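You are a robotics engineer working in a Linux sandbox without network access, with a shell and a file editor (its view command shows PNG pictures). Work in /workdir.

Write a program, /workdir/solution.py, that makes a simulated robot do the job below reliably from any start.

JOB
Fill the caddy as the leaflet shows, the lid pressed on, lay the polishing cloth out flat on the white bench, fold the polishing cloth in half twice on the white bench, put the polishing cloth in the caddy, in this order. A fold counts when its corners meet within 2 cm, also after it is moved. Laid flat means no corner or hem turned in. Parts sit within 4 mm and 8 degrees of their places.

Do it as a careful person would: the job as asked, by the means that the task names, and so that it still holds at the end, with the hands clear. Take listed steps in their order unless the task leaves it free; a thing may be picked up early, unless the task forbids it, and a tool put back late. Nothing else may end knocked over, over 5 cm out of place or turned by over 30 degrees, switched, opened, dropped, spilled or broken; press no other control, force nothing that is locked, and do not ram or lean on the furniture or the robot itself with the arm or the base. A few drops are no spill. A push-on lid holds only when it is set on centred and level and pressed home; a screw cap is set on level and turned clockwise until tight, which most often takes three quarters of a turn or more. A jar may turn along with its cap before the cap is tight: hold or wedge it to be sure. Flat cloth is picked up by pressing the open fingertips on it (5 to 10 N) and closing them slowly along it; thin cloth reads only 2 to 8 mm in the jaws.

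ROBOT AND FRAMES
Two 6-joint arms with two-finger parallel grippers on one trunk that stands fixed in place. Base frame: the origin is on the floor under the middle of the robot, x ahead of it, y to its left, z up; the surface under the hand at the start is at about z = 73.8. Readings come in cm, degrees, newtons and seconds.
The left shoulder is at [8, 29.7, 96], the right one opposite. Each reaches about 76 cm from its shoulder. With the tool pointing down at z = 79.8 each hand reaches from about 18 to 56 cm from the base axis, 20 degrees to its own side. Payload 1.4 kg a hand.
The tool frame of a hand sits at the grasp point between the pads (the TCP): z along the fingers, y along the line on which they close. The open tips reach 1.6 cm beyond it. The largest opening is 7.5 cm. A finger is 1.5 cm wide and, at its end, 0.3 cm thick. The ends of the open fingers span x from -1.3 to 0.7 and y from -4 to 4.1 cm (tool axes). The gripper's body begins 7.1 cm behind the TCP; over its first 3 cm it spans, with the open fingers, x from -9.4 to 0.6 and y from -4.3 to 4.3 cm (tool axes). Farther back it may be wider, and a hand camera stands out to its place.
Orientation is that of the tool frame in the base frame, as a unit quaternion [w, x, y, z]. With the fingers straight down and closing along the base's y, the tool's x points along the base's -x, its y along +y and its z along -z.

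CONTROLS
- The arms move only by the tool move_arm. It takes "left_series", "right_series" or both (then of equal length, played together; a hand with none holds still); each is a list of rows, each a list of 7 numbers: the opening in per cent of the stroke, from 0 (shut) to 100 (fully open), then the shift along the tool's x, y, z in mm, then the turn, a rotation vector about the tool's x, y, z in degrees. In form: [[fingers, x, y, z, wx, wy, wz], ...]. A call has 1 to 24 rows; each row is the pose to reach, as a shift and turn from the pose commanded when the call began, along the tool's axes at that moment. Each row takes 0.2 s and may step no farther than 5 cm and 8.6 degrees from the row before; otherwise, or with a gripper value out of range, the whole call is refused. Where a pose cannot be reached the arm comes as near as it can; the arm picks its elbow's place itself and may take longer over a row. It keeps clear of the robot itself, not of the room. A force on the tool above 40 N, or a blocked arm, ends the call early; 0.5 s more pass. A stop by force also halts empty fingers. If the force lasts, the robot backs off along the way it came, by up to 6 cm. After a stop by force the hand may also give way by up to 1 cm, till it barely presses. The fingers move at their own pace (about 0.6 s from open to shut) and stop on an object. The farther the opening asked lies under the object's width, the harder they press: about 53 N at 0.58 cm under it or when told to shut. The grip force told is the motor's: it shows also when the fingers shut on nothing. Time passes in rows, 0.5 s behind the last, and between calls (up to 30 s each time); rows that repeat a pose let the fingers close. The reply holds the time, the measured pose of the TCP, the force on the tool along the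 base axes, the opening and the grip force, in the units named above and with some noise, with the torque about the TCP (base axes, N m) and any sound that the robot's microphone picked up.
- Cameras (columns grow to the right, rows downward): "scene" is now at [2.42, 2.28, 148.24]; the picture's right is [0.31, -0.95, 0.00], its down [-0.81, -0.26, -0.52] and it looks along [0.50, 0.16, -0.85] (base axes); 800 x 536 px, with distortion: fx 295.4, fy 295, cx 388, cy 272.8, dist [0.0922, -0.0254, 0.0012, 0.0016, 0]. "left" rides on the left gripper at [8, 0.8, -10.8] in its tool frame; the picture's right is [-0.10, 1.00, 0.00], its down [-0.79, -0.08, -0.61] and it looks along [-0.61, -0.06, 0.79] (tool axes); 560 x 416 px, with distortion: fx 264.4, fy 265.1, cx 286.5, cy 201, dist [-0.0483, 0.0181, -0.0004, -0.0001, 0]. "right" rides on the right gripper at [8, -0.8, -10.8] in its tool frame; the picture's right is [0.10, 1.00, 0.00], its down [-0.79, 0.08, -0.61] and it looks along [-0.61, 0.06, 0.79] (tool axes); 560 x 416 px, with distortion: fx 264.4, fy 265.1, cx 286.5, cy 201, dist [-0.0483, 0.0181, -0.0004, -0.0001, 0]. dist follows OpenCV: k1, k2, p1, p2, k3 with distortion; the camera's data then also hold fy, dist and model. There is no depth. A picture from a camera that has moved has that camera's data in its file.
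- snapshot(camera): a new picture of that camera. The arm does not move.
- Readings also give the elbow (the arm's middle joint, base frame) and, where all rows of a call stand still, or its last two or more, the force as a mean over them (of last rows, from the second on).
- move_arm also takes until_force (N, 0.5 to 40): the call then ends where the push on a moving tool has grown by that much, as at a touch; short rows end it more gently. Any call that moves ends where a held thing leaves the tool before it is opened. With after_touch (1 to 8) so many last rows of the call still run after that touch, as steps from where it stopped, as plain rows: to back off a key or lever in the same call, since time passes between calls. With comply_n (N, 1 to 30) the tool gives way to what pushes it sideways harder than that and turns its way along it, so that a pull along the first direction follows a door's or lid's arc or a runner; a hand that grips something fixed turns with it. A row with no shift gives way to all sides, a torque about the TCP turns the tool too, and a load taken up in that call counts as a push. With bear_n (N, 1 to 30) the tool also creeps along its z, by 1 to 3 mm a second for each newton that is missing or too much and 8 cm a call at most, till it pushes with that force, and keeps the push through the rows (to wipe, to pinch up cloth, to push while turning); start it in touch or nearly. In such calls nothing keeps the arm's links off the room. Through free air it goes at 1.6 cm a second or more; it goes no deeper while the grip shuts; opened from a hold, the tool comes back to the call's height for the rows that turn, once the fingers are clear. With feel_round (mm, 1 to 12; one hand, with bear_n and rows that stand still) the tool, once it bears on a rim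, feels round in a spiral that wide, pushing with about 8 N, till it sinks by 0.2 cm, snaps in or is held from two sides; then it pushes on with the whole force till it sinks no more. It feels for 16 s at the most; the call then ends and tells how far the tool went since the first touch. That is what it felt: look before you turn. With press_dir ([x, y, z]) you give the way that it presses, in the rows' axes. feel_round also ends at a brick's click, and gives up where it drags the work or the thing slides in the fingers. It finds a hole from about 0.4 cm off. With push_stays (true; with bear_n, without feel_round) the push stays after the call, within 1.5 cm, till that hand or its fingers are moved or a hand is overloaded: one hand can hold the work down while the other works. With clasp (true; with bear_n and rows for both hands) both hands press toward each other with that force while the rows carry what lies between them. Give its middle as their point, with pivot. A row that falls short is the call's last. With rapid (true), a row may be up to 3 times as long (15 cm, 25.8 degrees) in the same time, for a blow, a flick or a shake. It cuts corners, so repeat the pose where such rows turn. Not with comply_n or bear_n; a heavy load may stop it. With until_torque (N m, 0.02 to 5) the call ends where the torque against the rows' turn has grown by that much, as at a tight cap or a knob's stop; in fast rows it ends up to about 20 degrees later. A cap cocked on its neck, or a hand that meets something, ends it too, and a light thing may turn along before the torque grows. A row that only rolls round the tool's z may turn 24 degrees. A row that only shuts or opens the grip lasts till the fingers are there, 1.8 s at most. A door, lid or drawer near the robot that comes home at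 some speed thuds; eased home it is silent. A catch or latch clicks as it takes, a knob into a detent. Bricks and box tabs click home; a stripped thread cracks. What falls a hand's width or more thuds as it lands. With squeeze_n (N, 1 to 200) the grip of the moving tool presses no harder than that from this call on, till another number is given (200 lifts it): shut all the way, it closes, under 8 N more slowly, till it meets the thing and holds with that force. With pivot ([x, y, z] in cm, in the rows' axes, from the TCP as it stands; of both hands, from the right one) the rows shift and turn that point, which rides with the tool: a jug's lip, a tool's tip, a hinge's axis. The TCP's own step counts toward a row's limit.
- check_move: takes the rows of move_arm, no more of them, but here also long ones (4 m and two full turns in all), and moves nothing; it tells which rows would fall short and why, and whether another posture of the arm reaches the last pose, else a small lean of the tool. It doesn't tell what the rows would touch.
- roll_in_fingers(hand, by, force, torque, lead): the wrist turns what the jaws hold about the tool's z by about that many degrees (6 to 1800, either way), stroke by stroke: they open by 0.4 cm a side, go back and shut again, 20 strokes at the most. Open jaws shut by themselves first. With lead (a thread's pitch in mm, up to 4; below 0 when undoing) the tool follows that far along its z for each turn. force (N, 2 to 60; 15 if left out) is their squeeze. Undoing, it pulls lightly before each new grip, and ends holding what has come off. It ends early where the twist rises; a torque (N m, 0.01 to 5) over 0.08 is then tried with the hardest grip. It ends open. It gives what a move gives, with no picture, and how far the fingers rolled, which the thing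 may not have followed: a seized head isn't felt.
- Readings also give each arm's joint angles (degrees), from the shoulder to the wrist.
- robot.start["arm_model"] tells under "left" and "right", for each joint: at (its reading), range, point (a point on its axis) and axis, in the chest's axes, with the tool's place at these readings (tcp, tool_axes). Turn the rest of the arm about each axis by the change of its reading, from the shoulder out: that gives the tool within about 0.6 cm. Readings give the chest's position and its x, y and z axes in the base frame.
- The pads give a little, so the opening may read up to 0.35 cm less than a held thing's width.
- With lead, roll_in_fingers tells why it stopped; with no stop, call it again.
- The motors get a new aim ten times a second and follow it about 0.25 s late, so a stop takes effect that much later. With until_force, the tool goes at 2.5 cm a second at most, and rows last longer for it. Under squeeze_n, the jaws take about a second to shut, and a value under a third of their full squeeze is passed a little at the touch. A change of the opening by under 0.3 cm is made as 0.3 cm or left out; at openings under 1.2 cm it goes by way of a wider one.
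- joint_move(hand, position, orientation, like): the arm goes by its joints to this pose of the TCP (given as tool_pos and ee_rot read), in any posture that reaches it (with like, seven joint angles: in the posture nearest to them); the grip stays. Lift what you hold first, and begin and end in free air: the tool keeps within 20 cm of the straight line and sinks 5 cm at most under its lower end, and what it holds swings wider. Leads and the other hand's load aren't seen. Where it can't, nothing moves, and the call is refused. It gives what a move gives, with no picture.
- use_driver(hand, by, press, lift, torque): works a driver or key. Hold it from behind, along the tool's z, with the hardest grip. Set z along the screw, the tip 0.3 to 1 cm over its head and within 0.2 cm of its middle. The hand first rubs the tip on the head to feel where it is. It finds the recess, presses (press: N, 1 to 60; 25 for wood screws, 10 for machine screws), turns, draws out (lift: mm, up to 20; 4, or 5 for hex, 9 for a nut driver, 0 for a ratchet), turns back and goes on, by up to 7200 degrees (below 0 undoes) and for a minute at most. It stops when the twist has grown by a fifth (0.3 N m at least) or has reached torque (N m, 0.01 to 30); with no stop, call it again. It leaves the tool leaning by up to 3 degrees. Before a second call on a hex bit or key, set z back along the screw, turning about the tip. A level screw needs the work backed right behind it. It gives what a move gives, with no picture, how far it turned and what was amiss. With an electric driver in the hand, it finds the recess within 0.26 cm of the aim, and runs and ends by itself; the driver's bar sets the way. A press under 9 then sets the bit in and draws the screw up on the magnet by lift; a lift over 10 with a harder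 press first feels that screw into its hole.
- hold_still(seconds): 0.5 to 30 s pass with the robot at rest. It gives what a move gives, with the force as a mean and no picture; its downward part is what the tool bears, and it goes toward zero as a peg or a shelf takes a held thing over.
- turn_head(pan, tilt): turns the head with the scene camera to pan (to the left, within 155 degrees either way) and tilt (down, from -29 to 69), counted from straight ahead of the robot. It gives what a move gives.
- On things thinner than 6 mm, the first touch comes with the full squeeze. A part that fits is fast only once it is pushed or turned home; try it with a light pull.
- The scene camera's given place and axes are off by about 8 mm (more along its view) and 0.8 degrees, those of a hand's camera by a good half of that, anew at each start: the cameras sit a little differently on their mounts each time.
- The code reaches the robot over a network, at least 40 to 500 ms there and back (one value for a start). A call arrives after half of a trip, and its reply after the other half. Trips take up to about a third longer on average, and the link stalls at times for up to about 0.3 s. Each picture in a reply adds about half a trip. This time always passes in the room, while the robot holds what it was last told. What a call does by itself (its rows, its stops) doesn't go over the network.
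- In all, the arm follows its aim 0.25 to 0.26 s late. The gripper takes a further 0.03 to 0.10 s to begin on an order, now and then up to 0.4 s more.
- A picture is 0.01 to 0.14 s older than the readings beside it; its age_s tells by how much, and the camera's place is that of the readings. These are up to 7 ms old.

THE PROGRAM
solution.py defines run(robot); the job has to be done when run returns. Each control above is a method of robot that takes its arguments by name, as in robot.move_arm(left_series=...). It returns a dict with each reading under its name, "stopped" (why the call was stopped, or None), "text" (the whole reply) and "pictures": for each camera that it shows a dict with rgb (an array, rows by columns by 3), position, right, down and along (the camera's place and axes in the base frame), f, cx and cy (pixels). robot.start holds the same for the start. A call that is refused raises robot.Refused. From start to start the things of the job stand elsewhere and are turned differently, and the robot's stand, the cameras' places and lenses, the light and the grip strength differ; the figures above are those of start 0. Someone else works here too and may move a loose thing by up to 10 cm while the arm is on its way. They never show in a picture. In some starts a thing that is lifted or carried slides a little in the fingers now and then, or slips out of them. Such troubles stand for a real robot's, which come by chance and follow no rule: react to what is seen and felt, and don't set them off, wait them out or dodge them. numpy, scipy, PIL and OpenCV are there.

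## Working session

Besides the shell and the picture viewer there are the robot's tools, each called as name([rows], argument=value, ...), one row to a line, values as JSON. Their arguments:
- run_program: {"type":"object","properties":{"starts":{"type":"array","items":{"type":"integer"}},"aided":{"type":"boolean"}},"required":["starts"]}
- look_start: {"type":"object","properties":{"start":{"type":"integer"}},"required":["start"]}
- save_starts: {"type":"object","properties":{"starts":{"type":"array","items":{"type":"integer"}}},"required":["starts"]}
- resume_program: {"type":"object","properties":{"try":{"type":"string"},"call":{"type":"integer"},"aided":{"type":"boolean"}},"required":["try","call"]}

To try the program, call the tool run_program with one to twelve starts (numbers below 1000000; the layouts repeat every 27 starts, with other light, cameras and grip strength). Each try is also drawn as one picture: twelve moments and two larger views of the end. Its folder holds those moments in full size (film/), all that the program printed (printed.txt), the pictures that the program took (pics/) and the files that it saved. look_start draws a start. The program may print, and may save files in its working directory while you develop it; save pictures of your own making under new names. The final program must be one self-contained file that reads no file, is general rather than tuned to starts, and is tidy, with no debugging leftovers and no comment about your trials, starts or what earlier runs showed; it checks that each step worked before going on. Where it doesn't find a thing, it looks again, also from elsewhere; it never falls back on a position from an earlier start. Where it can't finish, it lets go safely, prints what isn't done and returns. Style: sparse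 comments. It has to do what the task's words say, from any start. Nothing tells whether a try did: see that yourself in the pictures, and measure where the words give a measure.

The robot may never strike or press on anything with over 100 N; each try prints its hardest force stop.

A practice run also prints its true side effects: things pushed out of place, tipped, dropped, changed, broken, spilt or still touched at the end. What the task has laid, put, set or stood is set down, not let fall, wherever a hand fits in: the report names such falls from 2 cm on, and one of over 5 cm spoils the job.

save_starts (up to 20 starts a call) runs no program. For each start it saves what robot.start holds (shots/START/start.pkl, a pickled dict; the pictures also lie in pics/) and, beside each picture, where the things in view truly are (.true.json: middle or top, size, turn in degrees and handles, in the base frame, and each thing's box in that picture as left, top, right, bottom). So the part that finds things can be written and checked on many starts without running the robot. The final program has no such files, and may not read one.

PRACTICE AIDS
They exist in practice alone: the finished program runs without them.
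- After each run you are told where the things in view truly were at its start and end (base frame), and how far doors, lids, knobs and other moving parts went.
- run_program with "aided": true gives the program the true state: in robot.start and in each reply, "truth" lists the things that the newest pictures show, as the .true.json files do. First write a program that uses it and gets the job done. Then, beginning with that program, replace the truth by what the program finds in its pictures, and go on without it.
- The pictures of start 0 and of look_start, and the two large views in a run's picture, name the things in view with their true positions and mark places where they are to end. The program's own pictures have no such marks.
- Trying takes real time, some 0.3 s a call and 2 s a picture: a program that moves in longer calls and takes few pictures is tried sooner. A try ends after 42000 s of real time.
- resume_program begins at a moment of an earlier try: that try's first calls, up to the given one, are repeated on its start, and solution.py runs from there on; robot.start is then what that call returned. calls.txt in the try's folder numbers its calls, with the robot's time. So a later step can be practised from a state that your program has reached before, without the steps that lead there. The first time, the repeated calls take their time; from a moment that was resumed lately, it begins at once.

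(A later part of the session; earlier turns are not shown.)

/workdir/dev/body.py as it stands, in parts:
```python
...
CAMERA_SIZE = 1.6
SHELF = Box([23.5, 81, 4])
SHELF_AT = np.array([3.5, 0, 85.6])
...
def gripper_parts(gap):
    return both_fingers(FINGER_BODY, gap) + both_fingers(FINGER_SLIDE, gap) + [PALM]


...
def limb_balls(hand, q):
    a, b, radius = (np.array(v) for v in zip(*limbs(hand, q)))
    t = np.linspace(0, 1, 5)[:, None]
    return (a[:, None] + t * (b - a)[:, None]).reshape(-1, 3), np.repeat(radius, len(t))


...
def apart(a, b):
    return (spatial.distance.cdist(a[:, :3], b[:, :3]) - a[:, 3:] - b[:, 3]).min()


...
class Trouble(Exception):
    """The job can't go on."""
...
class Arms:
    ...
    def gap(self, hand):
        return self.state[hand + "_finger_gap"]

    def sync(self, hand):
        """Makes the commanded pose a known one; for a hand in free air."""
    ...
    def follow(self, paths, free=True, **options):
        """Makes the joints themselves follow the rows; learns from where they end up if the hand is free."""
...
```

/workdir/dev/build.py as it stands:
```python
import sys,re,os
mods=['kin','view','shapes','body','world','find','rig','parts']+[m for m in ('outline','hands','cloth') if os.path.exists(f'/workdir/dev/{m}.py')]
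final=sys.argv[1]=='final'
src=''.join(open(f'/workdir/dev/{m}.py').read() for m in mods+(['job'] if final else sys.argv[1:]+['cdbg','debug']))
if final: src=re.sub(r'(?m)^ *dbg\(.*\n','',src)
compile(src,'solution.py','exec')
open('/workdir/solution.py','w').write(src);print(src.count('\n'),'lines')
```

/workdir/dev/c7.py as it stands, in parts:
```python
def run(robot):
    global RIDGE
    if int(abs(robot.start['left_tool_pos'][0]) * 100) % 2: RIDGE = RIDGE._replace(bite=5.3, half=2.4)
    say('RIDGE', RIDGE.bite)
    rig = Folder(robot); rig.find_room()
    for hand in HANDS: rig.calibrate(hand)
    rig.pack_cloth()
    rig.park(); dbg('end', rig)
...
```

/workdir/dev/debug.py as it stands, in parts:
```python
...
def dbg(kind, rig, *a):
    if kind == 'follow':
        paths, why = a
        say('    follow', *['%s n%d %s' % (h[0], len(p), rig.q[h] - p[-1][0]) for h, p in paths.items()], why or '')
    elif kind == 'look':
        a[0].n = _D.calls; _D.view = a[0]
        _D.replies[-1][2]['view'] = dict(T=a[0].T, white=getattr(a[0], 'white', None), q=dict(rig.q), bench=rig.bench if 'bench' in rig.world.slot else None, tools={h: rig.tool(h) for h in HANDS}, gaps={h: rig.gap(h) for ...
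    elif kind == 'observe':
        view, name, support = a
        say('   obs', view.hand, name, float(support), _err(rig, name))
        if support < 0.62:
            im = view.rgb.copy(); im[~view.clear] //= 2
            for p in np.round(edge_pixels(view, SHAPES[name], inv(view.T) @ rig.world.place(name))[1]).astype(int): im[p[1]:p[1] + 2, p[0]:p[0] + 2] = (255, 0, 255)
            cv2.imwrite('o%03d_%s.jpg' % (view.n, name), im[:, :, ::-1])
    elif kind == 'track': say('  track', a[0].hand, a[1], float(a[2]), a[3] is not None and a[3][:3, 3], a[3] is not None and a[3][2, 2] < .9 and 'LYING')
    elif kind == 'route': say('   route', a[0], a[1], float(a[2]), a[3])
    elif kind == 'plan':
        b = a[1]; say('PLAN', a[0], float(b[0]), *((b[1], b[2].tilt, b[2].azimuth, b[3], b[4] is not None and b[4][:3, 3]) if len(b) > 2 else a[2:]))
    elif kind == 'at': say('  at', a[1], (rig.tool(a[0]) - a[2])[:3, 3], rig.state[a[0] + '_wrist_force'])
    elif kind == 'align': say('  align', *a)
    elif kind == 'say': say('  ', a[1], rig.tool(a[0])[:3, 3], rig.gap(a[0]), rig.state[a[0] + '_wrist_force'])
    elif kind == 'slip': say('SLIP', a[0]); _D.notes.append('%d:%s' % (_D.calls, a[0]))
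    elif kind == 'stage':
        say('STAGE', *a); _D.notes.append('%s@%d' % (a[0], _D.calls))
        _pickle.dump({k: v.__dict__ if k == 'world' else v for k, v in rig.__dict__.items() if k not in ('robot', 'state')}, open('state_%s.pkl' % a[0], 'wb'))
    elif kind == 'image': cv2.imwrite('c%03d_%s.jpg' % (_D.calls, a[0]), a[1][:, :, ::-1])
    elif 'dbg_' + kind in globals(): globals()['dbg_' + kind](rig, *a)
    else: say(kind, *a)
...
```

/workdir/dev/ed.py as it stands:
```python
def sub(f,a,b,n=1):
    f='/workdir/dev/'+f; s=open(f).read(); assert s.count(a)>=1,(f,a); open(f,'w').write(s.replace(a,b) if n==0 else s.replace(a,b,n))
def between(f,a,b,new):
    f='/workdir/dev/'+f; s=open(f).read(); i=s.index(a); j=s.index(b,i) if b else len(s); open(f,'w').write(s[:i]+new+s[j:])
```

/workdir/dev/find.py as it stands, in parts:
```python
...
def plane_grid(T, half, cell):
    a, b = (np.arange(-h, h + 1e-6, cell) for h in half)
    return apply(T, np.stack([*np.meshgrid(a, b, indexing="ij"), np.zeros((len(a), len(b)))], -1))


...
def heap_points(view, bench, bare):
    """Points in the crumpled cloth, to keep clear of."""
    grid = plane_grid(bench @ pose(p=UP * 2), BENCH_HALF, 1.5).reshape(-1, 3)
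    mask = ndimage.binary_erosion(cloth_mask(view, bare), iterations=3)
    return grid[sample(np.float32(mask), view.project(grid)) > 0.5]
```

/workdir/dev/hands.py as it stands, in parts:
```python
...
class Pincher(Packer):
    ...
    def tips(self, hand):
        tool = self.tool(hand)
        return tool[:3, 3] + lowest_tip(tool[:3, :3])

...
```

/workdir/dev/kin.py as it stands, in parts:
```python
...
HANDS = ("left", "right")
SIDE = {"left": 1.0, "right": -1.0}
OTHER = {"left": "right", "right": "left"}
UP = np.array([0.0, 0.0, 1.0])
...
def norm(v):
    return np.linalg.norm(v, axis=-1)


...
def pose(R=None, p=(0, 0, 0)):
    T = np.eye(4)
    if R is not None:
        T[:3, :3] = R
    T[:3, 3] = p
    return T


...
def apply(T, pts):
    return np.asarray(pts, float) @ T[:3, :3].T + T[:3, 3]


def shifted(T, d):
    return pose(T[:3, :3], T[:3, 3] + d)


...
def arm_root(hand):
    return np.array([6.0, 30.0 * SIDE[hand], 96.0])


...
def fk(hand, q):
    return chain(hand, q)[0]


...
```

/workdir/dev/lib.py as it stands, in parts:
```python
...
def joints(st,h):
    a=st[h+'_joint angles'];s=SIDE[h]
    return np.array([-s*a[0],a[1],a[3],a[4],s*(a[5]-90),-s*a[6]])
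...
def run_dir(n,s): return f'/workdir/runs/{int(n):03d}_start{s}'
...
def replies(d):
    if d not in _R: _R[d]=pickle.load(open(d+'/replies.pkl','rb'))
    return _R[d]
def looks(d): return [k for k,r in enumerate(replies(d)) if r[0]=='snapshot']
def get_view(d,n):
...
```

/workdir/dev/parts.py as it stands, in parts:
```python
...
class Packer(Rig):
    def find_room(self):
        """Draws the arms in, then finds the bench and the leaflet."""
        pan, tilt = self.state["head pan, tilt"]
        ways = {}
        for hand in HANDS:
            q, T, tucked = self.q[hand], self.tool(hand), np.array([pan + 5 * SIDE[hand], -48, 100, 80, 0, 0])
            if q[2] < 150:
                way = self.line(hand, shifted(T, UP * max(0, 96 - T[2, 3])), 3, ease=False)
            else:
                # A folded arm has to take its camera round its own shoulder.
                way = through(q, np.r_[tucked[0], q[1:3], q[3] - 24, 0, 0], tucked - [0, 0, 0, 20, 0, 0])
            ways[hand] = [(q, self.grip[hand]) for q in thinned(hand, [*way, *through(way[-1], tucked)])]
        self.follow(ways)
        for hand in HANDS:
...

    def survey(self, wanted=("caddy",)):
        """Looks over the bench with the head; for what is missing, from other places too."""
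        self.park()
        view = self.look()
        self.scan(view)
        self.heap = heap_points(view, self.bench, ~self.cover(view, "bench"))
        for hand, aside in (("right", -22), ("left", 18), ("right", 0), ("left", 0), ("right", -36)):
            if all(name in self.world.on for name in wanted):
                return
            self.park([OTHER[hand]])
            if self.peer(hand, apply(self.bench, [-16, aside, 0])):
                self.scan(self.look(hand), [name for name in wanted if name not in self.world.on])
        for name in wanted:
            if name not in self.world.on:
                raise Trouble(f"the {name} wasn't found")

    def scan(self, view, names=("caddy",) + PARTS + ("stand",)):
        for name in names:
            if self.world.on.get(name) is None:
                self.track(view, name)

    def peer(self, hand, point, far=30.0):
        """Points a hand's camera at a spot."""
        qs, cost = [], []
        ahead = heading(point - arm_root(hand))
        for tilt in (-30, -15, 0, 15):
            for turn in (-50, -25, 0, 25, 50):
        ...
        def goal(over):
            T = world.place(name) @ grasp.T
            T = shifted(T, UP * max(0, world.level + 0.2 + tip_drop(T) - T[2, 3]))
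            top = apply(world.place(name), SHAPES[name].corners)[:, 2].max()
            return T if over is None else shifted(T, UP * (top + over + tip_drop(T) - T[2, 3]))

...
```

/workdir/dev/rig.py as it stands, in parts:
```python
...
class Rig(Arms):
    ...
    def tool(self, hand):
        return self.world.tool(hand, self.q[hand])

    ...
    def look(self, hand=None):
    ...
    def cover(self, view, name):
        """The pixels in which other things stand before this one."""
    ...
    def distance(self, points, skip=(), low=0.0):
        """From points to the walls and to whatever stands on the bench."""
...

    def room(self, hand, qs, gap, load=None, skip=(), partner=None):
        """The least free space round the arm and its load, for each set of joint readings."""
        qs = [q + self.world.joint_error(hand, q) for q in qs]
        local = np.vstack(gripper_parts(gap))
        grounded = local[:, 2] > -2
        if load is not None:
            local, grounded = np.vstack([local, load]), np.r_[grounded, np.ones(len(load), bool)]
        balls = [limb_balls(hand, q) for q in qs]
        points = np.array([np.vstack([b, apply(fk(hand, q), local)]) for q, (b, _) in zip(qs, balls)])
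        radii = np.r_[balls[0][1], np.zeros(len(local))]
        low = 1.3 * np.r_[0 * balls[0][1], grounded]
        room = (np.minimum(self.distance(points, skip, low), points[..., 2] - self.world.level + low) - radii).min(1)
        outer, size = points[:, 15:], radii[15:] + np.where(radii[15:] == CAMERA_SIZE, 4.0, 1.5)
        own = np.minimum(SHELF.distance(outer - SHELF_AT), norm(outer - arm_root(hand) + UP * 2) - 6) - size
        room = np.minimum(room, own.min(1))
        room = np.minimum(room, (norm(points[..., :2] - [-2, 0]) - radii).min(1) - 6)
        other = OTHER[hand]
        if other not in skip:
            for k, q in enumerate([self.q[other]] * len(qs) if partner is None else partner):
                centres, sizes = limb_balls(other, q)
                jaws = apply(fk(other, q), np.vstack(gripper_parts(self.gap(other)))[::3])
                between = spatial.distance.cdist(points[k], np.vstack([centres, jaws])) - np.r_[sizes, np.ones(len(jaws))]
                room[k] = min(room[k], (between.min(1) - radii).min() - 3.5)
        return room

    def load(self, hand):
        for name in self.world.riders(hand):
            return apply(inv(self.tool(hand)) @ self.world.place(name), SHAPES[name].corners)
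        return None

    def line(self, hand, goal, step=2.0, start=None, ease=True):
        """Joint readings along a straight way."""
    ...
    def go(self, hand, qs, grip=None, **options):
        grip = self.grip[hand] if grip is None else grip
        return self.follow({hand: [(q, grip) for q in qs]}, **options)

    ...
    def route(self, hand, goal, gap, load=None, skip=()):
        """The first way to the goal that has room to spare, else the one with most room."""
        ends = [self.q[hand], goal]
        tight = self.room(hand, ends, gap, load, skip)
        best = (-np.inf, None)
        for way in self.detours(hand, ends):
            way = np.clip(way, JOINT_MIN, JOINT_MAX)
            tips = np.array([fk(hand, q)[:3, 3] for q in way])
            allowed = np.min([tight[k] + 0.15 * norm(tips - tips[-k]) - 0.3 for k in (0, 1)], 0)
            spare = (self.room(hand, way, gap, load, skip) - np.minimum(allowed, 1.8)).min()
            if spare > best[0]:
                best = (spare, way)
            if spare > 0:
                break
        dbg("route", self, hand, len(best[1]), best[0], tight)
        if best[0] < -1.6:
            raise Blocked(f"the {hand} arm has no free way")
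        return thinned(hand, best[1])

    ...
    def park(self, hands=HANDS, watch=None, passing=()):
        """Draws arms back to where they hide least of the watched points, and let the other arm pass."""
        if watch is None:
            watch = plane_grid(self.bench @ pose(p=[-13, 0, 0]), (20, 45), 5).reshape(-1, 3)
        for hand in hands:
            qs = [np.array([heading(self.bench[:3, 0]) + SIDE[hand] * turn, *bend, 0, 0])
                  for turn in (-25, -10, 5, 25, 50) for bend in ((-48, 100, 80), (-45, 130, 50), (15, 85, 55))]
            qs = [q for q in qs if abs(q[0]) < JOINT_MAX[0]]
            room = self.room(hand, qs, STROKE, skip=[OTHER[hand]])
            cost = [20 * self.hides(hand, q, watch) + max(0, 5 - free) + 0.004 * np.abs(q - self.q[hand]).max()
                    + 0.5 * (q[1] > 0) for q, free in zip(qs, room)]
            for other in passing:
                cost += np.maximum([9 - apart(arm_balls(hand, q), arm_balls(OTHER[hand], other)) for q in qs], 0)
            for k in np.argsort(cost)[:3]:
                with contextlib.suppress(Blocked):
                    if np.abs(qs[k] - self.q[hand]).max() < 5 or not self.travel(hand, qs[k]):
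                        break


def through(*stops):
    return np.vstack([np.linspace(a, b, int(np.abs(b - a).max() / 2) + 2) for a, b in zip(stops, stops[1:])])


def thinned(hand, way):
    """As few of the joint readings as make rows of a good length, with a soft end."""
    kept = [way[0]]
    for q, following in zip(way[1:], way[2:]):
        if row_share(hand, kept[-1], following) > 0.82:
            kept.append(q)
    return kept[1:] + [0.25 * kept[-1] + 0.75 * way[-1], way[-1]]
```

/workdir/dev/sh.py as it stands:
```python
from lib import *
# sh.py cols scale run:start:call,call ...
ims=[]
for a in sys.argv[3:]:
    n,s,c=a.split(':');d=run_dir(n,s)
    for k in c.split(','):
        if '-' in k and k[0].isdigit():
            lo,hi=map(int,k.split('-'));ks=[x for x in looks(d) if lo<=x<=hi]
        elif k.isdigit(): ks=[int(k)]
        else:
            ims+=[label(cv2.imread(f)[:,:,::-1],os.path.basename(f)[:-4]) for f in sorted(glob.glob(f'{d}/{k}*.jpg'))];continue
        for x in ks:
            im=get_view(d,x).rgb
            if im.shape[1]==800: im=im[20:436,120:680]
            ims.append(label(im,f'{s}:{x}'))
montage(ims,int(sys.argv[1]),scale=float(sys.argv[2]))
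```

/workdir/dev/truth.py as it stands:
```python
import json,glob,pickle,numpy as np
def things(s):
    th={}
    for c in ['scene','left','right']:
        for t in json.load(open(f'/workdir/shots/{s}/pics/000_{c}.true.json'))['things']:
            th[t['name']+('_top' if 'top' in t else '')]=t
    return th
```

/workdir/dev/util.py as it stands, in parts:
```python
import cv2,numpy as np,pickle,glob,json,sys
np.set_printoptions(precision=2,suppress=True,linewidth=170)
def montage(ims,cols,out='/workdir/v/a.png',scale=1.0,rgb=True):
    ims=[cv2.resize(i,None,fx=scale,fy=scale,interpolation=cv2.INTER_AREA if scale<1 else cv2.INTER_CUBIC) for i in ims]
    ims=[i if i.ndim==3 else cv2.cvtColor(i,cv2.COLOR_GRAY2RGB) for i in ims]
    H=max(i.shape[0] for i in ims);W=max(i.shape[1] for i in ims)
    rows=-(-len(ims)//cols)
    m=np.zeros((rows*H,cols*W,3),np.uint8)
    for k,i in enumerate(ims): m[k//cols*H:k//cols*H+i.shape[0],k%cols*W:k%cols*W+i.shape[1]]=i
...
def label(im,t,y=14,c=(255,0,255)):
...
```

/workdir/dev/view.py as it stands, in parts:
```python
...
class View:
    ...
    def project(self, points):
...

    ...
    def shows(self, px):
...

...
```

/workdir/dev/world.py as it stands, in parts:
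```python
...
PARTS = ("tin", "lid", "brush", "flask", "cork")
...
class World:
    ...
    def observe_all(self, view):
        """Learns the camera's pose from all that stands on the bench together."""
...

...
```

```bash
cd /workdir/dev && ./lg 67 26 0 40 'zzz' 260 | head -30; python - <<'E'
from lib import *
R=replies(run_dir(67,26))
for n,k,r in R[:6]:
    if 'left_tool_pos' in r: print(n,[ (np.round(joints(r,h)).astype(int).tolist(), r[h+'_tool_pos'], r[h+'_wrist_force']) for h in HANDS], r.get('stopped'), r.get('heard'))
E
```

```text
3 2s ! {'left': "row 1 (row 1: the arm would meet the robot's body; short by 2.4 cm and 5.0 degrees)"}
3 2s follow l n21 [ 51.14 -4.18 63.71 -51.02 0.88 14.84] r n27 [ 57.34 -3.95 63.51 -52.76 0.46 -13.82] short: row 1 (row 1: the arm would meet the robot's body; short by 2.4 cm and 5.0 degrees)
4 2s obs None bench 0.86 
4 2s route left 49 0.29 [-4.95 2.6 ]
5 6s follow l n16 [ 48.97 20.54 56.02 -65.37 0.34 15.13] stopped in row 4 (left hand): the force on the tool passed its limit at 40 N (the readings are from after the stop); the commanded pose is now the measured one
5 6s route left 38 0.30 [-3.38 2.6 ]
6 7s follow l n11 [ 26.2 18.3 51.44 -55.82 -0.16 13.9 ] stopped in row 4 (left hand): the force on the tool passed its limit at 40 N (the readings are from after the stop); the commanded pose is now the measured one
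6 7s route left 33 0.30 [-1.28 2.6 ]
7 9s follow l n10 [ 0.98 16.23 41.84 -31.35 -4.49 9.46] stopped in row 5 (left hand): the force on the tool passed its limit at 110 N (the readings are from after the stop); the commanded pose is now the measured one
7 9s route right 45 0.15 [-4.73 2.6 ]
8 10s follow r n9 [ 26.33 -66.9 78.52 -27.67 0.34 -13.78] short: row 1 (row 1: the arm would meet the robot's body; short by 3.6 cm and 6.0 degrees)
9 12s follow r n1 [-0.6 0.27 0. -0.2 0.52 0.62] 
9 12s route right 45 0.30 [-1.8 2.6]
10 14s follow r n9 [ 0.05 0.41 -0.06 0.03 -0.79 -0.05] 
12 15s track None caddy 0.80 [ 3.19 -60.18 74.88] False
12 15s obs None caddy 0.84 err [-0.2 -0.25 0.3 ]
12 15s track None tin 0.84 [ 47.41 -45.13 74.9 ] False
12 15s obs None tin 0.86 err [ 0.23 -0.93 0.25]
12 15s track None lid 0.94 [ 36.59 -57.26 74.89] False
12 15s obs None lid 0.98 err [-0.03 -0.86 0.23]
12 15s track None brush 0.00 False False
12 15s track None flask 0.66 [ 18.05 -36.64 74.89] False
12 15s obs None flask 0.91 err [ 0.11 -0.5 0.23]
12 15s track None cork 0.84 [ 34.52 -43.35 74.88] False
12 15s obs None cork 0.91 err [ 0.13 -0.84 0.25]
12 15s track None stand 0.00 False False
start [([0, -52, 164, 29, 1, 15], [24.08, 31.41, 87.5], [-0.8, 0.3, -0.4]), ([0, -52, 164, 29, 1, -15], [24.27, -31.06, 87.61], [-0.7, -1.1, 0.1])] None None
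move_arm [([0, -52, 164, 29, 1, 15], [24.13, 31.3, 87.54], [-0.6, 1.8, 0.0]), ([-4, -52, 164, 27, 1, -14], [24.71, -32.25, 87.95], [1.5, 3.2, -0.6])] None None
move_arm [([-1, -27, 156, 15, 0, 15], [29.74, 30.74, 87.07], [1.8, -0.8, 1.1]), ([-4, -52, 164, 27, 0, -14], [24.68, -32.25, 87.9], [-0.5, 0.2, 0.4])] stopped in row 4 (left hand): the force on the tool passed its limit at 40 N (the readings are from after the stop); the commanded pose is now the measured one None
```

View /workdir/runs/067_start26/film.png

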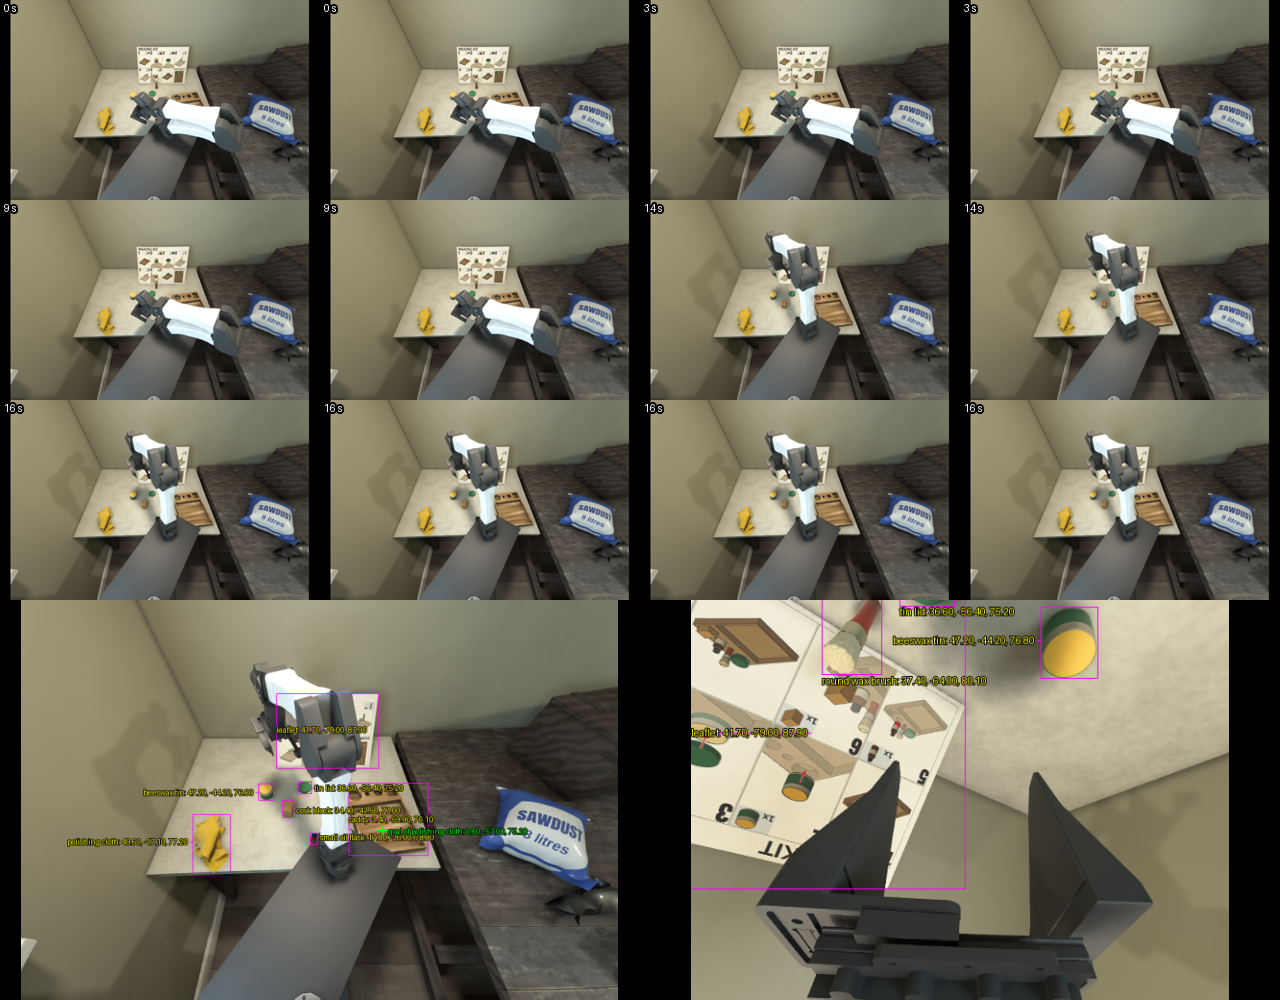

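```bash
cd /workdir/dev && python - <<'E'
from ed import *
between('parts.py','    def find_room(self):','        for hand in HANDS:\n            self.sync(hand)','''    def unfold(self, hand, goal):
        """Takes a folded arm's camera round its own shoulder, reaching out no farther than is needed."""
        for _ in range(8):
            q = self.q[hand]
            way = through(q, np.r_[goal[0], q[1:3], 5, 0, 0], goal - [0, 0, 0, 20, 0, 0])
            if q[2] < 150 or not self.go(hand, thinned(hand, way, 0.4)):
                return
            self.go(hand, [self.q[hand] - [0, 0, 0, 4, 0, 0]])

    def find_room(self):
        """Draws the arms in, then finds the bench and the leaflet."""
        pan, tilt = self.state["head pan, tilt"]
        ways = {}
        for hand in HANDS:
            tucked = np.array([pan + 5 * SIDE[hand], -48, 100, 80, 0, 0])
            self.unfold(hand, tucked)
            T = self.tool(hand)
            rise = self.line(hand, shifted(T, UP * max(0, 96 - T[2, 3])), 3, ease=False)
            ways[hand] = [(q, self.grip[hand]) for q in thinned(hand, [*rise, *through(rise[-1], tucked)])]
        self.follow(ways)
''')
sub('rig.py','''    def room(self, hand, qs, gap, load=None, skip=(), partner=None):
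        """The least free space round the arm and its load, for each set of joint readings."""
''','''    def rooms(self, hand, qs, gap, load=None, skip=()):
        """Free space round the arm and its load, for each set of joint readings: to things, the trunk and the other arm."""
''')
between('rig.py','        room = (np.minimum(self.distance(points, skip, low)','    def load(self','''        things = (np.minimum(self.distance(points, skip, low), points[..., 2] - self.world.level + low) - radii).min(1)
        outer, size = points[:, 15:], radii[15:] + np.where(radii[15:] == CAMERA_SIZE, 4.0, 1.5)
        own = np.minimum(SHELF.distance(outer - SHELF_AT), norm(outer - arm_root(hand) + UP * 2) - 6) - size
        own = np.minimum(own.min(1), (norm(points[..., :2] - [-2, 0]) - radii).min(1) - 6)
        other, between = OTHER[hand], np.full(len(qs), 8.0)
        if other not in skip:
            centres, sizes = limb_balls(other, self.q[other])
            jaws = apply(fk(other, self.q[other]), np.vstack(gripper_parts(self.gap(other)))[::3])
            balls = np.c_[np.vstack([centres, jaws]), np.r_[sizes, np.ones(len(jaws))]]
            between = [apart(np.c_[P, radii], balls) - 3.5 for P in points]
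        return np.c_[things, own, between]

    def room(self, *arguments, **options):
        return self.rooms(*arguments, **options).min(1)

''')
sub('rig.py','tight = self.room(hand, ends','tight = self.rooms(hand, ends')
sub('rig.py','0.15 * norm(tips - tips[-k]) - 0.3','0.15 * norm(tips - tips[-k])[:, None] - 0.3')
sub('rig.py','spare = (self.room(hand, way','spare = (self.rooms(hand, way')
sub('rig.py','best[0], tight)','best[0], tight.min(1))')
sub('rig.py','return thinned(hand, best[1])','return thinned(hand, best[1], 0.82 if self.synced[hand] and best[0] > 0 else 0.4)')
sub('rig.py','def thinned(hand, way):','def thinned(hand, way, pace=0.82):')
sub('rig.py','following) > 0.82:','following) > pace:')
E
grep -n "partner" *.py | head; python build.py r0
```

```text
2680 lines
```

run_program(starts=[26], aided=true)

```text
start 26: the program ran to its end; ended at 54 s after 22 calls; force stops 0; side effects: none; picture: runs/068_start26/film.png
truly, at the start (base frame, cm): caddy middle [3.4, -59.9, 76.1], turned -136.0 degrees; beeswax tin middle [47.2, -44.2, 76.8], turned -123.0 degrees; round wax brush middle [37.4, -64.0, 80.1], turned -67.0 degrees; small oil flask middle [17.8, -36.0, 78.8], turned 113.0 degrees; cork block middle [34.4, -42.5, 77.0], turned 29.0 degrees; tin lid middle [36.6, -56.4, 75.2], turned -136.0 degrees; polishing cloth middle [49.6, -17.1, 77.2], its own corners [[49.1, -22.8, 74.7], [57.4, -24.6, 75.8], [53.0, -13.2, 77.4], [39.8, -9.6, 74.7]], 19% lying open; white bench top [38.7, -53.9, 74.6], turned -144.0 degrees; brush stand middle [24.1, -55.9, 75.8], turned -144.0 degrees
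truly, at the end (base frame, cm): caddy middle [3.4, -59.9, 76.1], turned -136.0 degrees; beeswax tin middle [47.2, -44.2, 76.8], turned -123.0 degrees; round wax brush middle [37.4, -64.0, 80.1], turned -67.0 degrees; small oil flask middle [17.8, -36.0, 78.8], turned 113.0 degrees; cork block middle [34.4, -42.5, 77.0], turned 29.0 degrees; tin lid middle [36.6, -56.4, 75.2], turned -136.0 degrees; polishing cloth middle [49.6, -17.1, 77.2], its own corners [[49.1, -22.8, 74.7], [57.4, -24.6, 75.8], [53.0, -13.2, 77.4], [39.8, -9.6, 74.7]], 19% lying open; white bench top [38.7, -53.9, 74.6], turned -144.0 degrees; caddy top [0.6, -57.0, 75.2], turned -136.0 degrees; brush stand middle [24.1, -55.9, 75.8], turned -144.0 degrees; sawdust sack middle [-38.4, -77.8, 83.8]
<run_path>.Trouble: the caddy wasn't found
 real 42s
```

```bash
cd /workdir/dev && ./lg 68 26 0 40 'zzz' 130 | head -50; python sh.py 3 0.7 68:26:0-30
```

```text
4 11s follow l n43 [-1.58 0.45 0.29 -0.27 0.72 -0.41] 
5 12s ! {'right': "row 1 (row 1: the arm would meet the robot's body; short by 0.4 cm and 2.0 degrees)"}
5 12s follow r n48 [ 59.83 -4.05 63.53 -31.44 0.77 -14.99] short: row 1 (row 1: the arm would meet the robot's body; short
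6 13s follow r n1 [ 0.13 0.28 -0.04 0.1 0.15 0.54] 
8 24s follow r n47 [-1.17 0.78 -0.01 -0.25 -0.05 0.65] 
9 26s follow l n5 [-2.95 -0.98 -0.33 -0.01 2.49 -2.11] r n5 [ 0.06 -1.46 0.09 -0.09 1.22 -0.93] 
12 28s obs None bench 0.91 
12 28s route right 38 0.80 [2.6 2.6]
13 32s follow r n11 [-0.16 0.33 -0.05 0.15 -0.17 0.04] 
14 32s track None caddy 0.34 [ 12.57 -80.3 74.88] False
14 32s track None tin 0.88 [ 47.72 -44.86 74.88] False
14 32s obs None tin 0.93 err [ 0.53 -0.66 0.24]
14 32s track None lid 0.90 [ 36.88 -57.03 74.88] False
14 32s obs None lid 0.91 err [ 0.28 -0.63 0.22]
14 32s track None brush 0.58 [ 36.24 -62.79 75.73] LYING
14 32s obs None brush 0.71 err [ 1.98 -3.23 -4.04]
14 32s track None flask 0.67 [ 18.17 -36.32 74.88] False
14 32s obs None flask 0.92 err [ 0.35 -0.29 0.23]
14 32s track None cork 0.87 [ 34.85 -43.05 74.88] False
14 32s obs None cork 0.93 err [ 0.46 -0.55 0.24]
14 32s track None stand 0.40 [-10.56 -56.63 74.87] False
14 32s route right 22 0.80 [2.6 2.6]
15 39s follow r n10 [ 0.4 -0.06 0.36 -0.26 -0.52 0.27] 
16 39s track right caddy 0.55 [ 4.64 -60.55 74.87] False
16 39s route right 21 0.80 [2.6 2.6]
17 43s follow r n9 [-0.08 -0.42 0.28 -0.22 0.42 -0.05] 
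17 43s route right 18 0.80 [2.6 2.6]
18 46s follow r n8 [-0.37 0.06 -0.21 0.32 -0.22 -0.36] 
19 46s track right caddy 0.16 [ 23.42 -67.42 74.87] False
19 46s route right 18 0.80 [2.6 2.6]
20 49s follow r n8 [ 0.12 0.27 -0.45 0.48 0.09 -0.01] 
20 49s route right 33 0.80 [2.6 2.6]
21 53s follow r n15 [ 0.02 -0.25 0.21 -0.36 -0.08 -0.01] 
22 53s track right caddy 0.50 [ 4.91 -61.66 74.87] False
22 53s Traceback (most recent call last):
 File "solution.py", line 2676, in run
 _run(Spy(robot))
 ~~~~^^^^^^^^^^^^
 File "solution.py", line 2549, in run
 rig.find_room()
 ~~~~~~~~~~~~~^^
 File "solution.py", line 1331, in find_room
 self.survey()
 ~~~~~~~~~~~^^
 File "solution.py", line 1395, in survey
 raise Trouble(f"the {name} wasn't found")
<run_path>.Trouble: the caddy wasn't found
```

View /workdir/v/a.png

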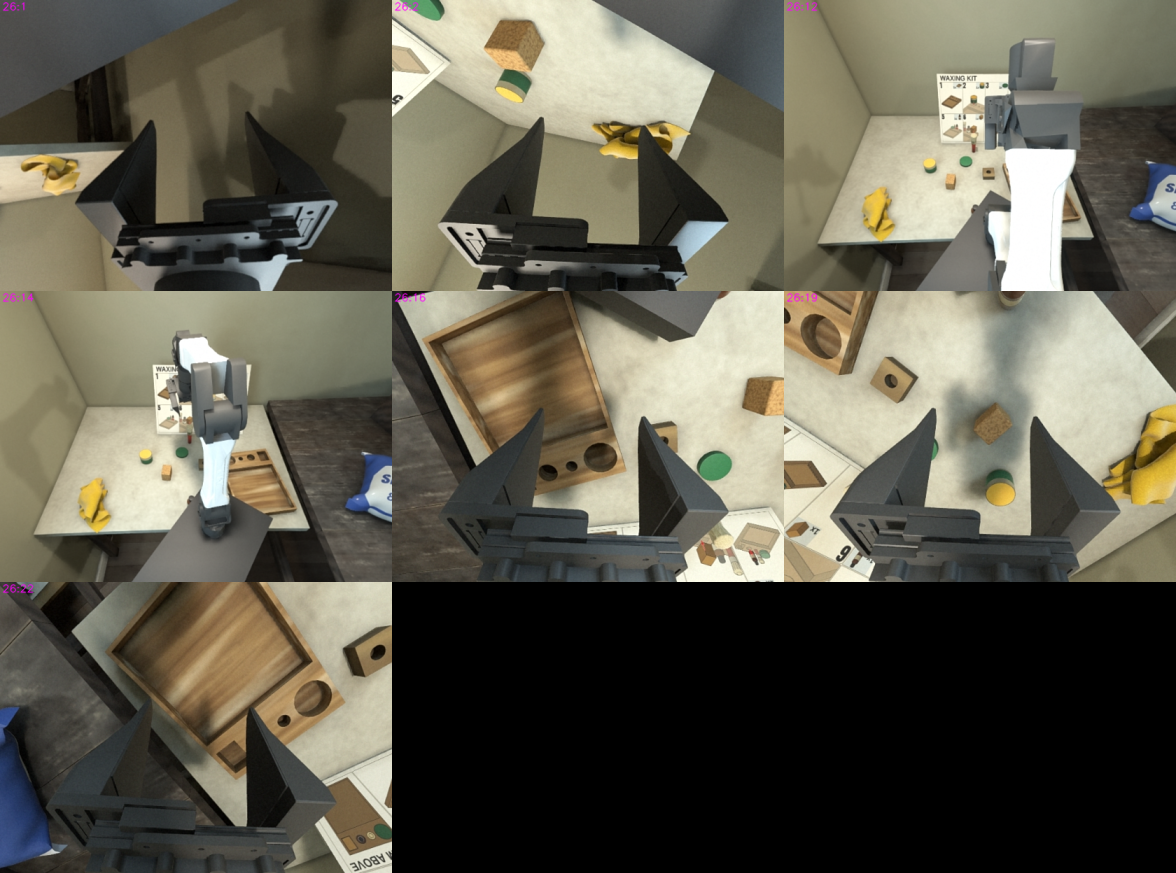

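```bash
cd /workdir/dev && cat find.py
```

```text
# ---------------------------------------------------------------- finding things

def ramp(v, a, b):
    return np.clip((v - a) / (b - a), 0, 1)


def plane_grid(T, half, cell):
    a, b = (np.arange(-h, h + 1e-6, cell) for h in half)
    return apply(T, np.stack([*np.meshgrid(a, b, indexing="ij"), np.zeros((len(a), len(b)))], -1))


def find_bench(view, level):
    """The place (x, y, yaw) of a bright rectangle of the bench's size."""
    bright = np.log(view.smooth.min(2) + 10)
    ahead = heading(view.T[:3, 2])
    deep, wide = np.round(BENCH_HALF).astype(int)
    px = view.project(plane_grid(pose(rot_z(ahead), toward(ahead) * 52 + UP * level), (16, 40), 1.0))
    white = np.percentile(sample(bright, px)[view.shows(px)], 75)
    best = (-np.inf, None)
    for yaw in ahead + np.arange(-36, 37, 1.5):
        grid = plane_grid(pose(rot_z(yaw), toward(ahead) * 62 + UP * level), (80, 95), 1.0)
        px = view.project(grid)
        seen = ndimage.binary_erosion(view.shows(px), iterations=2) * (90 / norm(grid - view.T[:3, 3])) ** 2
        flat = np.minimum(sample(bright, px) - white, 0)
        pale = (2 * ramp(flat, -1.0, -0.2) - 1) * seen
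        score = 2 * ndimage.uniform_filter(pale, (2 * deep, 2 * wide), mode="constant")
        for axis, (half, other) in enumerate(((deep, wide), (wide, deep))):
            rise = np.clip(np.roll(flat, -2, axis) - np.roll(flat, 2, axis), -0.9, 0.9) * seen
            rise = ndimage.uniform_filter1d(rise, 2 * other, 1 - axis, mode="constant")
            rise = ndimage.uniform_filter1d(rise, 3, axis)
            score = score + np.roll(rise, half, axis) - np.roll(rise, -half, axis)
        score, grid = score[deep:-deep, wide:-wide], grid[deep:-deep, wide:-wide]
        at = np.unravel_index(np.argmax(score), score.shape)
        if score[at] > best[0]:
            best = (score[at], [*grid[at][:2], yaw])
    return best[1]


def bench_white(view, bench, bare):
    """The bare bench's colour in a picture, and how much of it shows."""
    px = view.project(plane_grid(bench @ pose(p=[-12, 0, 0]), (21, 45), 1.5)).reshape(-1, 2)
    colours = sample(view.smooth, px)[view.shows(px) & (sample(np.float32(bare), px) > 0.9)]
    colours = colours[colours.min(1) > 0.62 * colours.max(1)]
    if len(colours) < 40:
        return np.zeros(3), 0.0
    least = colours.min(1)
    low, high = np.percentile(least, [55, 90])
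    return colours[(least >= low) & (least <= high)].mean(0), (len(colours) / 1000) ** 2


def colour_maps(view):
    """How much each pixel looks like each colour, judged against the bench's white."""
    if not hasattr(view, "colours"):
        r, g, b = cv2.split(np.log((view.smooth + 6) / (view.white + 6).astype(np.float32)))
        red, gold, light = r - g, g - b, np.maximum(r, g)
        warm = red + gold
        view.colours = {
            "green": ramp(red, -0.06, -0.17),
            "yellow": ramp(gold - red, 0.15, 0.3) * ramp(red, -0.08, 0) * ramp(light, -0.9, -0.5),
            "cloth": ramp(gold - 1.2 * red, 0.15, 0.45) * ramp(red, -0.06, 0.02),
            "red": ramp(red - 0.8 * gold, 0.06, 0.2),
            "brown": ramp(red, 0.03, 0.13) * ramp(light, -0.35, -0.6),
            "black": ramp(light, -0.15, -0.55) * ramp(np.abs(warm), 0.35, 0.2),
            "wood": ramp(red, 0.03, 0.1) * ramp(warm, 0.12, 0.27) * ramp(gold - 1.5 * red, 0.3, 0.15),
            "olive": ramp(warm, 0.08, 0.2) * ramp(red, -0.02, 0.04) * ramp(light, -0.1, -0.3),
            "pale": ramp(light, -0.95, -0.45) * ramp(np.abs(red), 0.16, 0.08),
            "bristle": ramp(light, -0.5, -0.2) * ramp(np.abs(warm - 0.16), 0.25, 0.08),
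        }
    return view.colours


def resting(name, fallen):
    """The poses in which a thing may rest over the origin."""
    shape = SHAPES[name]
    if not fallen:
        return [pose(rot_z(a)) for a in ([0] if isinstance(shape, Lathe) else range(0, 180, 6 if name == "caddy" else 20))]
    if isinstance(shape, Box):
        sides = [(rot_y(90), shape.half[0]), (rot_x(90), shape.half[1])]
    else:
        (foot, _), (belly, z) = shape.profile[0], shape.profile[np.argmax(shape.profile[:, 0])]
        rise = (belly - foot) / z if z > 1 else 0.0
        sides = [(rot_y(90 - np.degrees(rise)), foot + rise * shape.height / 2)]
    return [pose(rot_z(a) @ R, UP * z) @ pose(p=-UP * shape.height / 2)
            for R, z in sides for a in range(0, 360 // len(sides), 15)]


def likely_places(view, name, bench, fallen=False, count=4):
    """Poses at which the picture has a thing's colours, with other colours round them."""
    shape, maps = SHAPES[name], colour_maps(view)
    cell = 1.5 if name == "caddy" else 0.8 if fallen or isinstance(shape, Box) else 0.5
    grid = plane_grid(bench @ pose(p=[-7, 0, 0]), BENCH_HALF - [7, 0], cell)
    main = max(shape.skin(), key=lambda band: band[0] not in ("pale", "bristle"))[0]
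    px = view.project(grid + UP * min(shape.height / 4, 1.0))
    apart = cv2.distanceTransform(np.uint8(cv2.blur(maps[main] * view.clear, (3, 3)) < 0.5), cv2.DIST_L2, 3)
    near = sample(apart, px) < max(shape.radius, shape.height / 2) * view.focal[0] / norm(grid - view.T[:3, 3])
    spots = grid[near & (np.abs(px - view.centre) < 1.1 * view.centre).all(-1)]
    found = []
    for rest in resting(name, fallen) if len(spots) else []:
        shares, sights = [], []
        for colour, P, N in shape.skin():
            P = spots[:, None] + apply(rest, P)
            px = view.project(P)
            facing = ramp((unit(view.T[:3, 3] - P) * (N @ rest[:3, :3].T)).sum(-1), 0.1, 0.5)
            weight = facing * view.shows(px)
            shares.append(((sample(maps[colour], px) * weight).sum(1) + 0.3) / (weight.sum(1) + 0.5))
            sights.append([weight.sum(1), facing.sum(1)])
        seen, whole = np.sum(sights, 0)
        px = view.project(spots[:, None] + apply(rest, shape.corners))
        ways = ring([0, 0, 0], 1, 12)[0][:, :2]
        outer = np.take_along_axis(px, np.argmax(px @ ways.T, 1)[..., None], 1)
        margin = (0.7 + 0.08 * shape.radius) * view.focal[0] / norm(spots - view.T[:3, 3])
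        outer = outer + ways * margin[:, None, None]
        outer = np.concatenate([outer, (outer + np.roll(outer, 1, 1)) / 2], 1)
        spill = (sample(maps[main], outer) * view.shows(outer)).mean(1)
        score = np.prod(shares, 0) ** (1 / len(shares)) * (1 - spill) * ramp(seen / (whole + 1e-6), 0.2, 0.7)
        found += [(score[k], shifted(rest, spots[k]), spots[k]) for k in np.argsort(-score)[:400] if score[k] > 0.3]
    best = []
    for entry in sorted(found, key=lambda e: -e[0]):
        if len(best) < count and all(norm(entry[2] - other[2]) > max(shape.radius, 2.0) for other in best):
            best.append(entry)
    return [entry[:2] for entry in best]


def find_thing(view, name, bench, taken=(), fallen=False):
    """The best pose of a thing on the bench by colours and edges, away from taken spots, and its score."""
    shape, back = SHAPES[name], inv(view.T)
    spread = np.array([1.2, 1.2, 4.0] if name == "caddy" else [0.5, 0.5, 14.0])
    best = (0.0, None)
    for colour, T in likely_places(view, name, bench, fallen, 2 if name == "caddy" else 4):
        middle = apply(T, UP * shape.height / 2)
        if any(SHAPES[other].distance(apply(inv(at), middle)) < 0 for other, at in taken):
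            continue
        for turn in {"caddy": (0, 180), "cork": (0, 45, 90, 135), "stand": (0, 30, 60)}.get(name, (0,)):
            def place(y):
                dx, dy, spin = y[:3] * spread
                moved = middle + [dx, dy, 0] + unit(middle - view.T[:3, 3]) * 0.7 * y[3]
                return pose(rot_z(turn + spin), moved) @ shifted(T, -middle)

            fit = locate(view, shape, lambda y: back @ place(y), 4)
            if fit is not None and fit.support[0] * colour ** 0.5 > best[0]:
                best = (fit.support[0] * colour ** 0.5, place(fit.x * [1, 1, 1, 0]))
    return best


def find_leaflet(view, bench):
    P, D = SHAPES["leaflet"].edges(None)
    spots = plane_grid(bench @ pose(p=[12, 0, 0]), (11, 28), 0.8).reshape(-1, 3)
    maps, best = edge_maps(view), (0.0, None)
    for turn in range(-24, 25, 3):
        R = bench[:3, :3] @ rot_z(turn)
        px = view.project(spots[:, None] + P @ R.T)
        along = view.project(spots[:, None] + (P + 0.1 * D) @ R.T) - px
        kind = np.round(np.arctan2(along[..., 0], -along[..., 1]) / (np.pi / 8)).astype(int) % 8
        c = np.clip(np.round(px).astype(int), 0, [view.width - 1, view.height - 1])
        score = maps[kind, c[..., 1], c[..., 0]].mean(1)
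        if score.max() > best[0]:
            best = (score.max(), pose(R, spots[np.argmax(score)]))
    return best


def cloth_mask(view, bare=True):
    """The larger yellow patches."""
    mask = np.uint8((cv2.blur(colour_maps(view)["cloth"], (3, 3)) > 0.5) & bare)
    _, labels, stats, _ = cv2.connectedComponentsWithStats(mask)
    areas = np.r_[0, stats[1:, cv2.CC_STAT_AREA]]
    return (areas > max(40, 0.03 * areas.max()))[labels]


def heap_points(view, bench, bare):
    """Points in the crumpled cloth, to keep clear of."""
    grid = plane_grid(bench @ pose(p=UP * 2), BENCH_HALF, 1.5).reshape(-1, 3)
    mask = ndimage.binary_erosion(cloth_mask(view, bare), iterations=3)
    return grid[sample(np.float32(mask), view.project(grid)) > 0.5]
```

```bash
cd /workdir/dev && python - <<'E'
from ed import *
between('parts.py','    def survey(self','    def scan(self','''    def survey(self, wanted=("caddy",)):
        """Looks over the bench with the head; for what is missing, with the arms elsewhere and then from the hands."""
        def missing():
            return [name for name in wanted if name not in self.world.on]

        unseen = plane_grid(self.bench @ pose(p=[-13, 0, 0]), (20, 45), 5).reshape(-1, 3)
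        for attempt in range(3):
            self.park(watch=unseen)
            view = self.look()
            self.scan(view, missing() if attempt else ("caddy",) + PARTS + ("stand",))
            if not attempt:
                self.heap = heap_points(view, self.bench, ~self.cover(view, "bench"))
            unseen = unseen[~view.shows(view.project(unseen))]
            if not missing() or not len(unseen):
                break
        for hand, aside in (("right", -22), ("left", 18), ("right", 0), ("left", 0), ("right", -36)):
            if missing():
                self.park([OTHER[hand]])
                if self.peer(hand, apply(self.bench, [-16, aside, 0])):
                    view = self.look(hand)
                    self.world.observe_all(view)
                    self.scan(view, missing())
        if missing():
            raise Trouble(f"the {missing()[0]} wasn't found")

''')
sub('parts.py','def scan(self, view, names=("caddy",) + PARTS + ("stand",)):','def scan(self, view, names):')
sub('rig.py','for turn in (-25, -10, 5, 25, 50) for','for turn in (-60, -25, -10, 5, 25, 50, 80) for')
E
cat world.py | sed -n 60,182p; python - <<'E'
from lib import *
d=run_dir(66,8)
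ims=[]
for n in looks(d):
    if n>205:
        v=get_view(d,n)
        if v.hand: ims.append(label(v.rgb[0:260,130:440].copy(),str(n)))
print(len(ims));montage(ims[:12],6,scale=0.72)
E
```

```text
    def put(self, name, T, spread=(0.6, 0.6, 0, 0, 0, 5), on=None):
        """Notes a thing at T; it rests on the bench, or goes with another thing or a hand."""
        self.on[name] = on
        self.rest[name] = inv(self.carrier(on, self.x)) @ T
        self.reset(name, np.zeros(6), spread)

    def forget(self, name):
        self.rest.pop(name, None)
        self.on.pop(name, None)

    def riders(self, carrier):
        return [name for name, on in self.on.items() if on == carrier]

    @property
    def level(self):
        return self.x[self.slot["bench"]][3]

    def carrier(self, on, x):
        if on in HANDS:
            return self.tool(on, self.q[on], x)
        return self.place(on, x) if on else pose(p=UP * x[self.slot["bench"]][3])

    def place(self, name, x=None):
        x = self.x if x is None else x
        a = x[self.slot[name]]
        if name == "bench":
            return pose(rot_z(a[2]), a[[0, 1, 3]])
        rest = self.rest[name]
        return self.carrier(self.on[name], x) @ pose(rot_vec(a[3:]) @ rest[:3, :3], rest[:3, 3] + a[:3])

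    def mount(self, hand, x=None):
        return self.mounts[hand] @ twist((self.x if x is None else x)[self.slot[hand, "mount"]])

    def kinship(self, hand, q):
        return np.exp(-(norm(q - self.seen_from[hand]) / 45) ** 2)

    def joint_error(self, hand, q, x=None):
        x = self.x if x is None else x
        return x[self.slot[hand, "joints"]] + self.kinship(hand, q) * x[self.slot[hand, "play"]]

    def tool(self, hand, q, x=None):
        return fk(hand, q + self.joint_error(hand, q, x))

    def arm_moved(self, hand, q):
        keep = self.kinship(hand, q) * (0.85 if norm(q - self.seen_from[hand]) > 0.3 else 1)
        s = self.slot[hand, "play"]
        self.x[s] *= keep
        self.P[s] *= keep
        self.P[:, s] *= keep
        self.loosen((hand, "play"), self.PLAY * np.sqrt(1 - keep ** 2))
        self.seen_from[hand] = q

    def camera(self, view, x=None):
        x = self.x if x is None else x
        if view.hand is None:
            return view.told @ twist(x[self.slot["head"]])
        return self.tool(view.hand, view.q, x) @ self.mount(view.hand, x)

    def keys_of(self, view):
        return ["head"] if view.hand is None else [(view.hand, k) for k in ("joints", "play", "mount")]

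    def slope(self, measure, keys):
        H = np.zeros((len(measure(self.x)), len(self.x)))
        here = measure(self.x)
        for i in np.concatenate([np.arange(len(self.x))[self.slot[k]] for k in keys]):
            x = self.x.copy()
            x[i] += 0.01
            H[:, i] = (measure(x) - here) / 0.01
        return H

    def learn(self, miss, keys, noise):
        """Corrects the state so that miss(x) comes near zero; refuses what is too unlikely."""
        H = self.slope(miss, keys)
        S = H @ self.P @ H.T + np.diag(np.square(noise))
        r = miss(self.x)
        if r @ np.linalg.solve(S, r) > 20:
            return False
        gain = self.P @ H.T @ np.linalg.inv(S)
        self.x, self.P = self.x - gain @ r, self.P - gain @ S @ gain.T
        return True

    def match(self, view, shape, relative, keys, need, noise, commit=True):
        """Fits the shape, seen at relative(x), and learns from it. Gives the share of edges found."""
        T0 = relative(self.x)
        back = inv(T0)
        H = self.slope(lambda x: untwist(back @ relative(x)), keys)
        L = np.linalg.cholesky(H @ self.P @ H.T + np.diag(np.square(noise)))
        fit = locate(view, shape, lambda y: T0 @ twist(L @ y), 6)
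        if fit is None or fit.x @ fit.x > 36:
            return 0.0
        if commit and fit.support[0] >= need:
            gain = np.linalg.solve(L, H @ self.P).T
            self.x = self.x + gain @ fit.x
            self.P = self.P - gain @ (np.eye(6) - np.linalg.inv(np.eye(6) + fit.information / 3)) @ gain.T
            view.T = self.camera(view)
        return fit.support[0]

    def observe(self, view, name, need=0.5, commit=True):
        far = norm(self.place(name)[:3, 3] - view.T[:3, 3])
        on = self.on.get(name)
        lean = {"bench": 0.1, "caddy": 0.12, "leaflet": 1.5}.get(name, 0.2 if on else 0.6)
        noise = [0.02 + (0.006 if name == "leaflet" else 0.0012) * far] * 3 + [lean] * 3
        shape = SHAPES[name]
        if on and name in POCKET:
            foot = (inv(self.place("caddy")) @ self.place(name))[:3, 3] - [POCKET[name], POCKET_ROW, CADDY_TOP]
            shape = Sunk(shape, -foot[2]) if norm(foot[:2]) < 1 and foot[2] < -0.2 else shape
        keys = self.keys_of(view) + ["bench", name] + ["caddy"] * (on == "caddy")
        return self.match(view, shape, lambda x: inv(self.camera(view, x)) @ self.place(name, x),
                          keys, need, noise, commit)

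    def observe_all(self, view):
        """Learns the camera's pose from all that stands on the bench together."""
        names = [name for name in self.on if self.on[name] not in HANDS and name != "leaflet"]
        back = inv(self.place("bench"))
        group = Group([(SHAPES[name], back @ self.place(name)) for name in names + ["bench"]])
        return self.match(view, group, lambda x: inv(self.camera(view, x)) @ self.place("bench", x),
                          self.keys_of(view) + ["bench"], 0.25, [0.35] * 3 + [0.4] * 3)

    def observe_fingers(self, view, gap):
        shape = Wire([stroke(P, 0.3) for P in both_fingers(FINGER_OUTLINE, gap)])
        return self.match(view, shape, lambda x: inv(self.mount(view.hand, x)), [(view.hand, "mount")],
                          0.7, [0.04] * 3 + [0.3] * 3)
11
```

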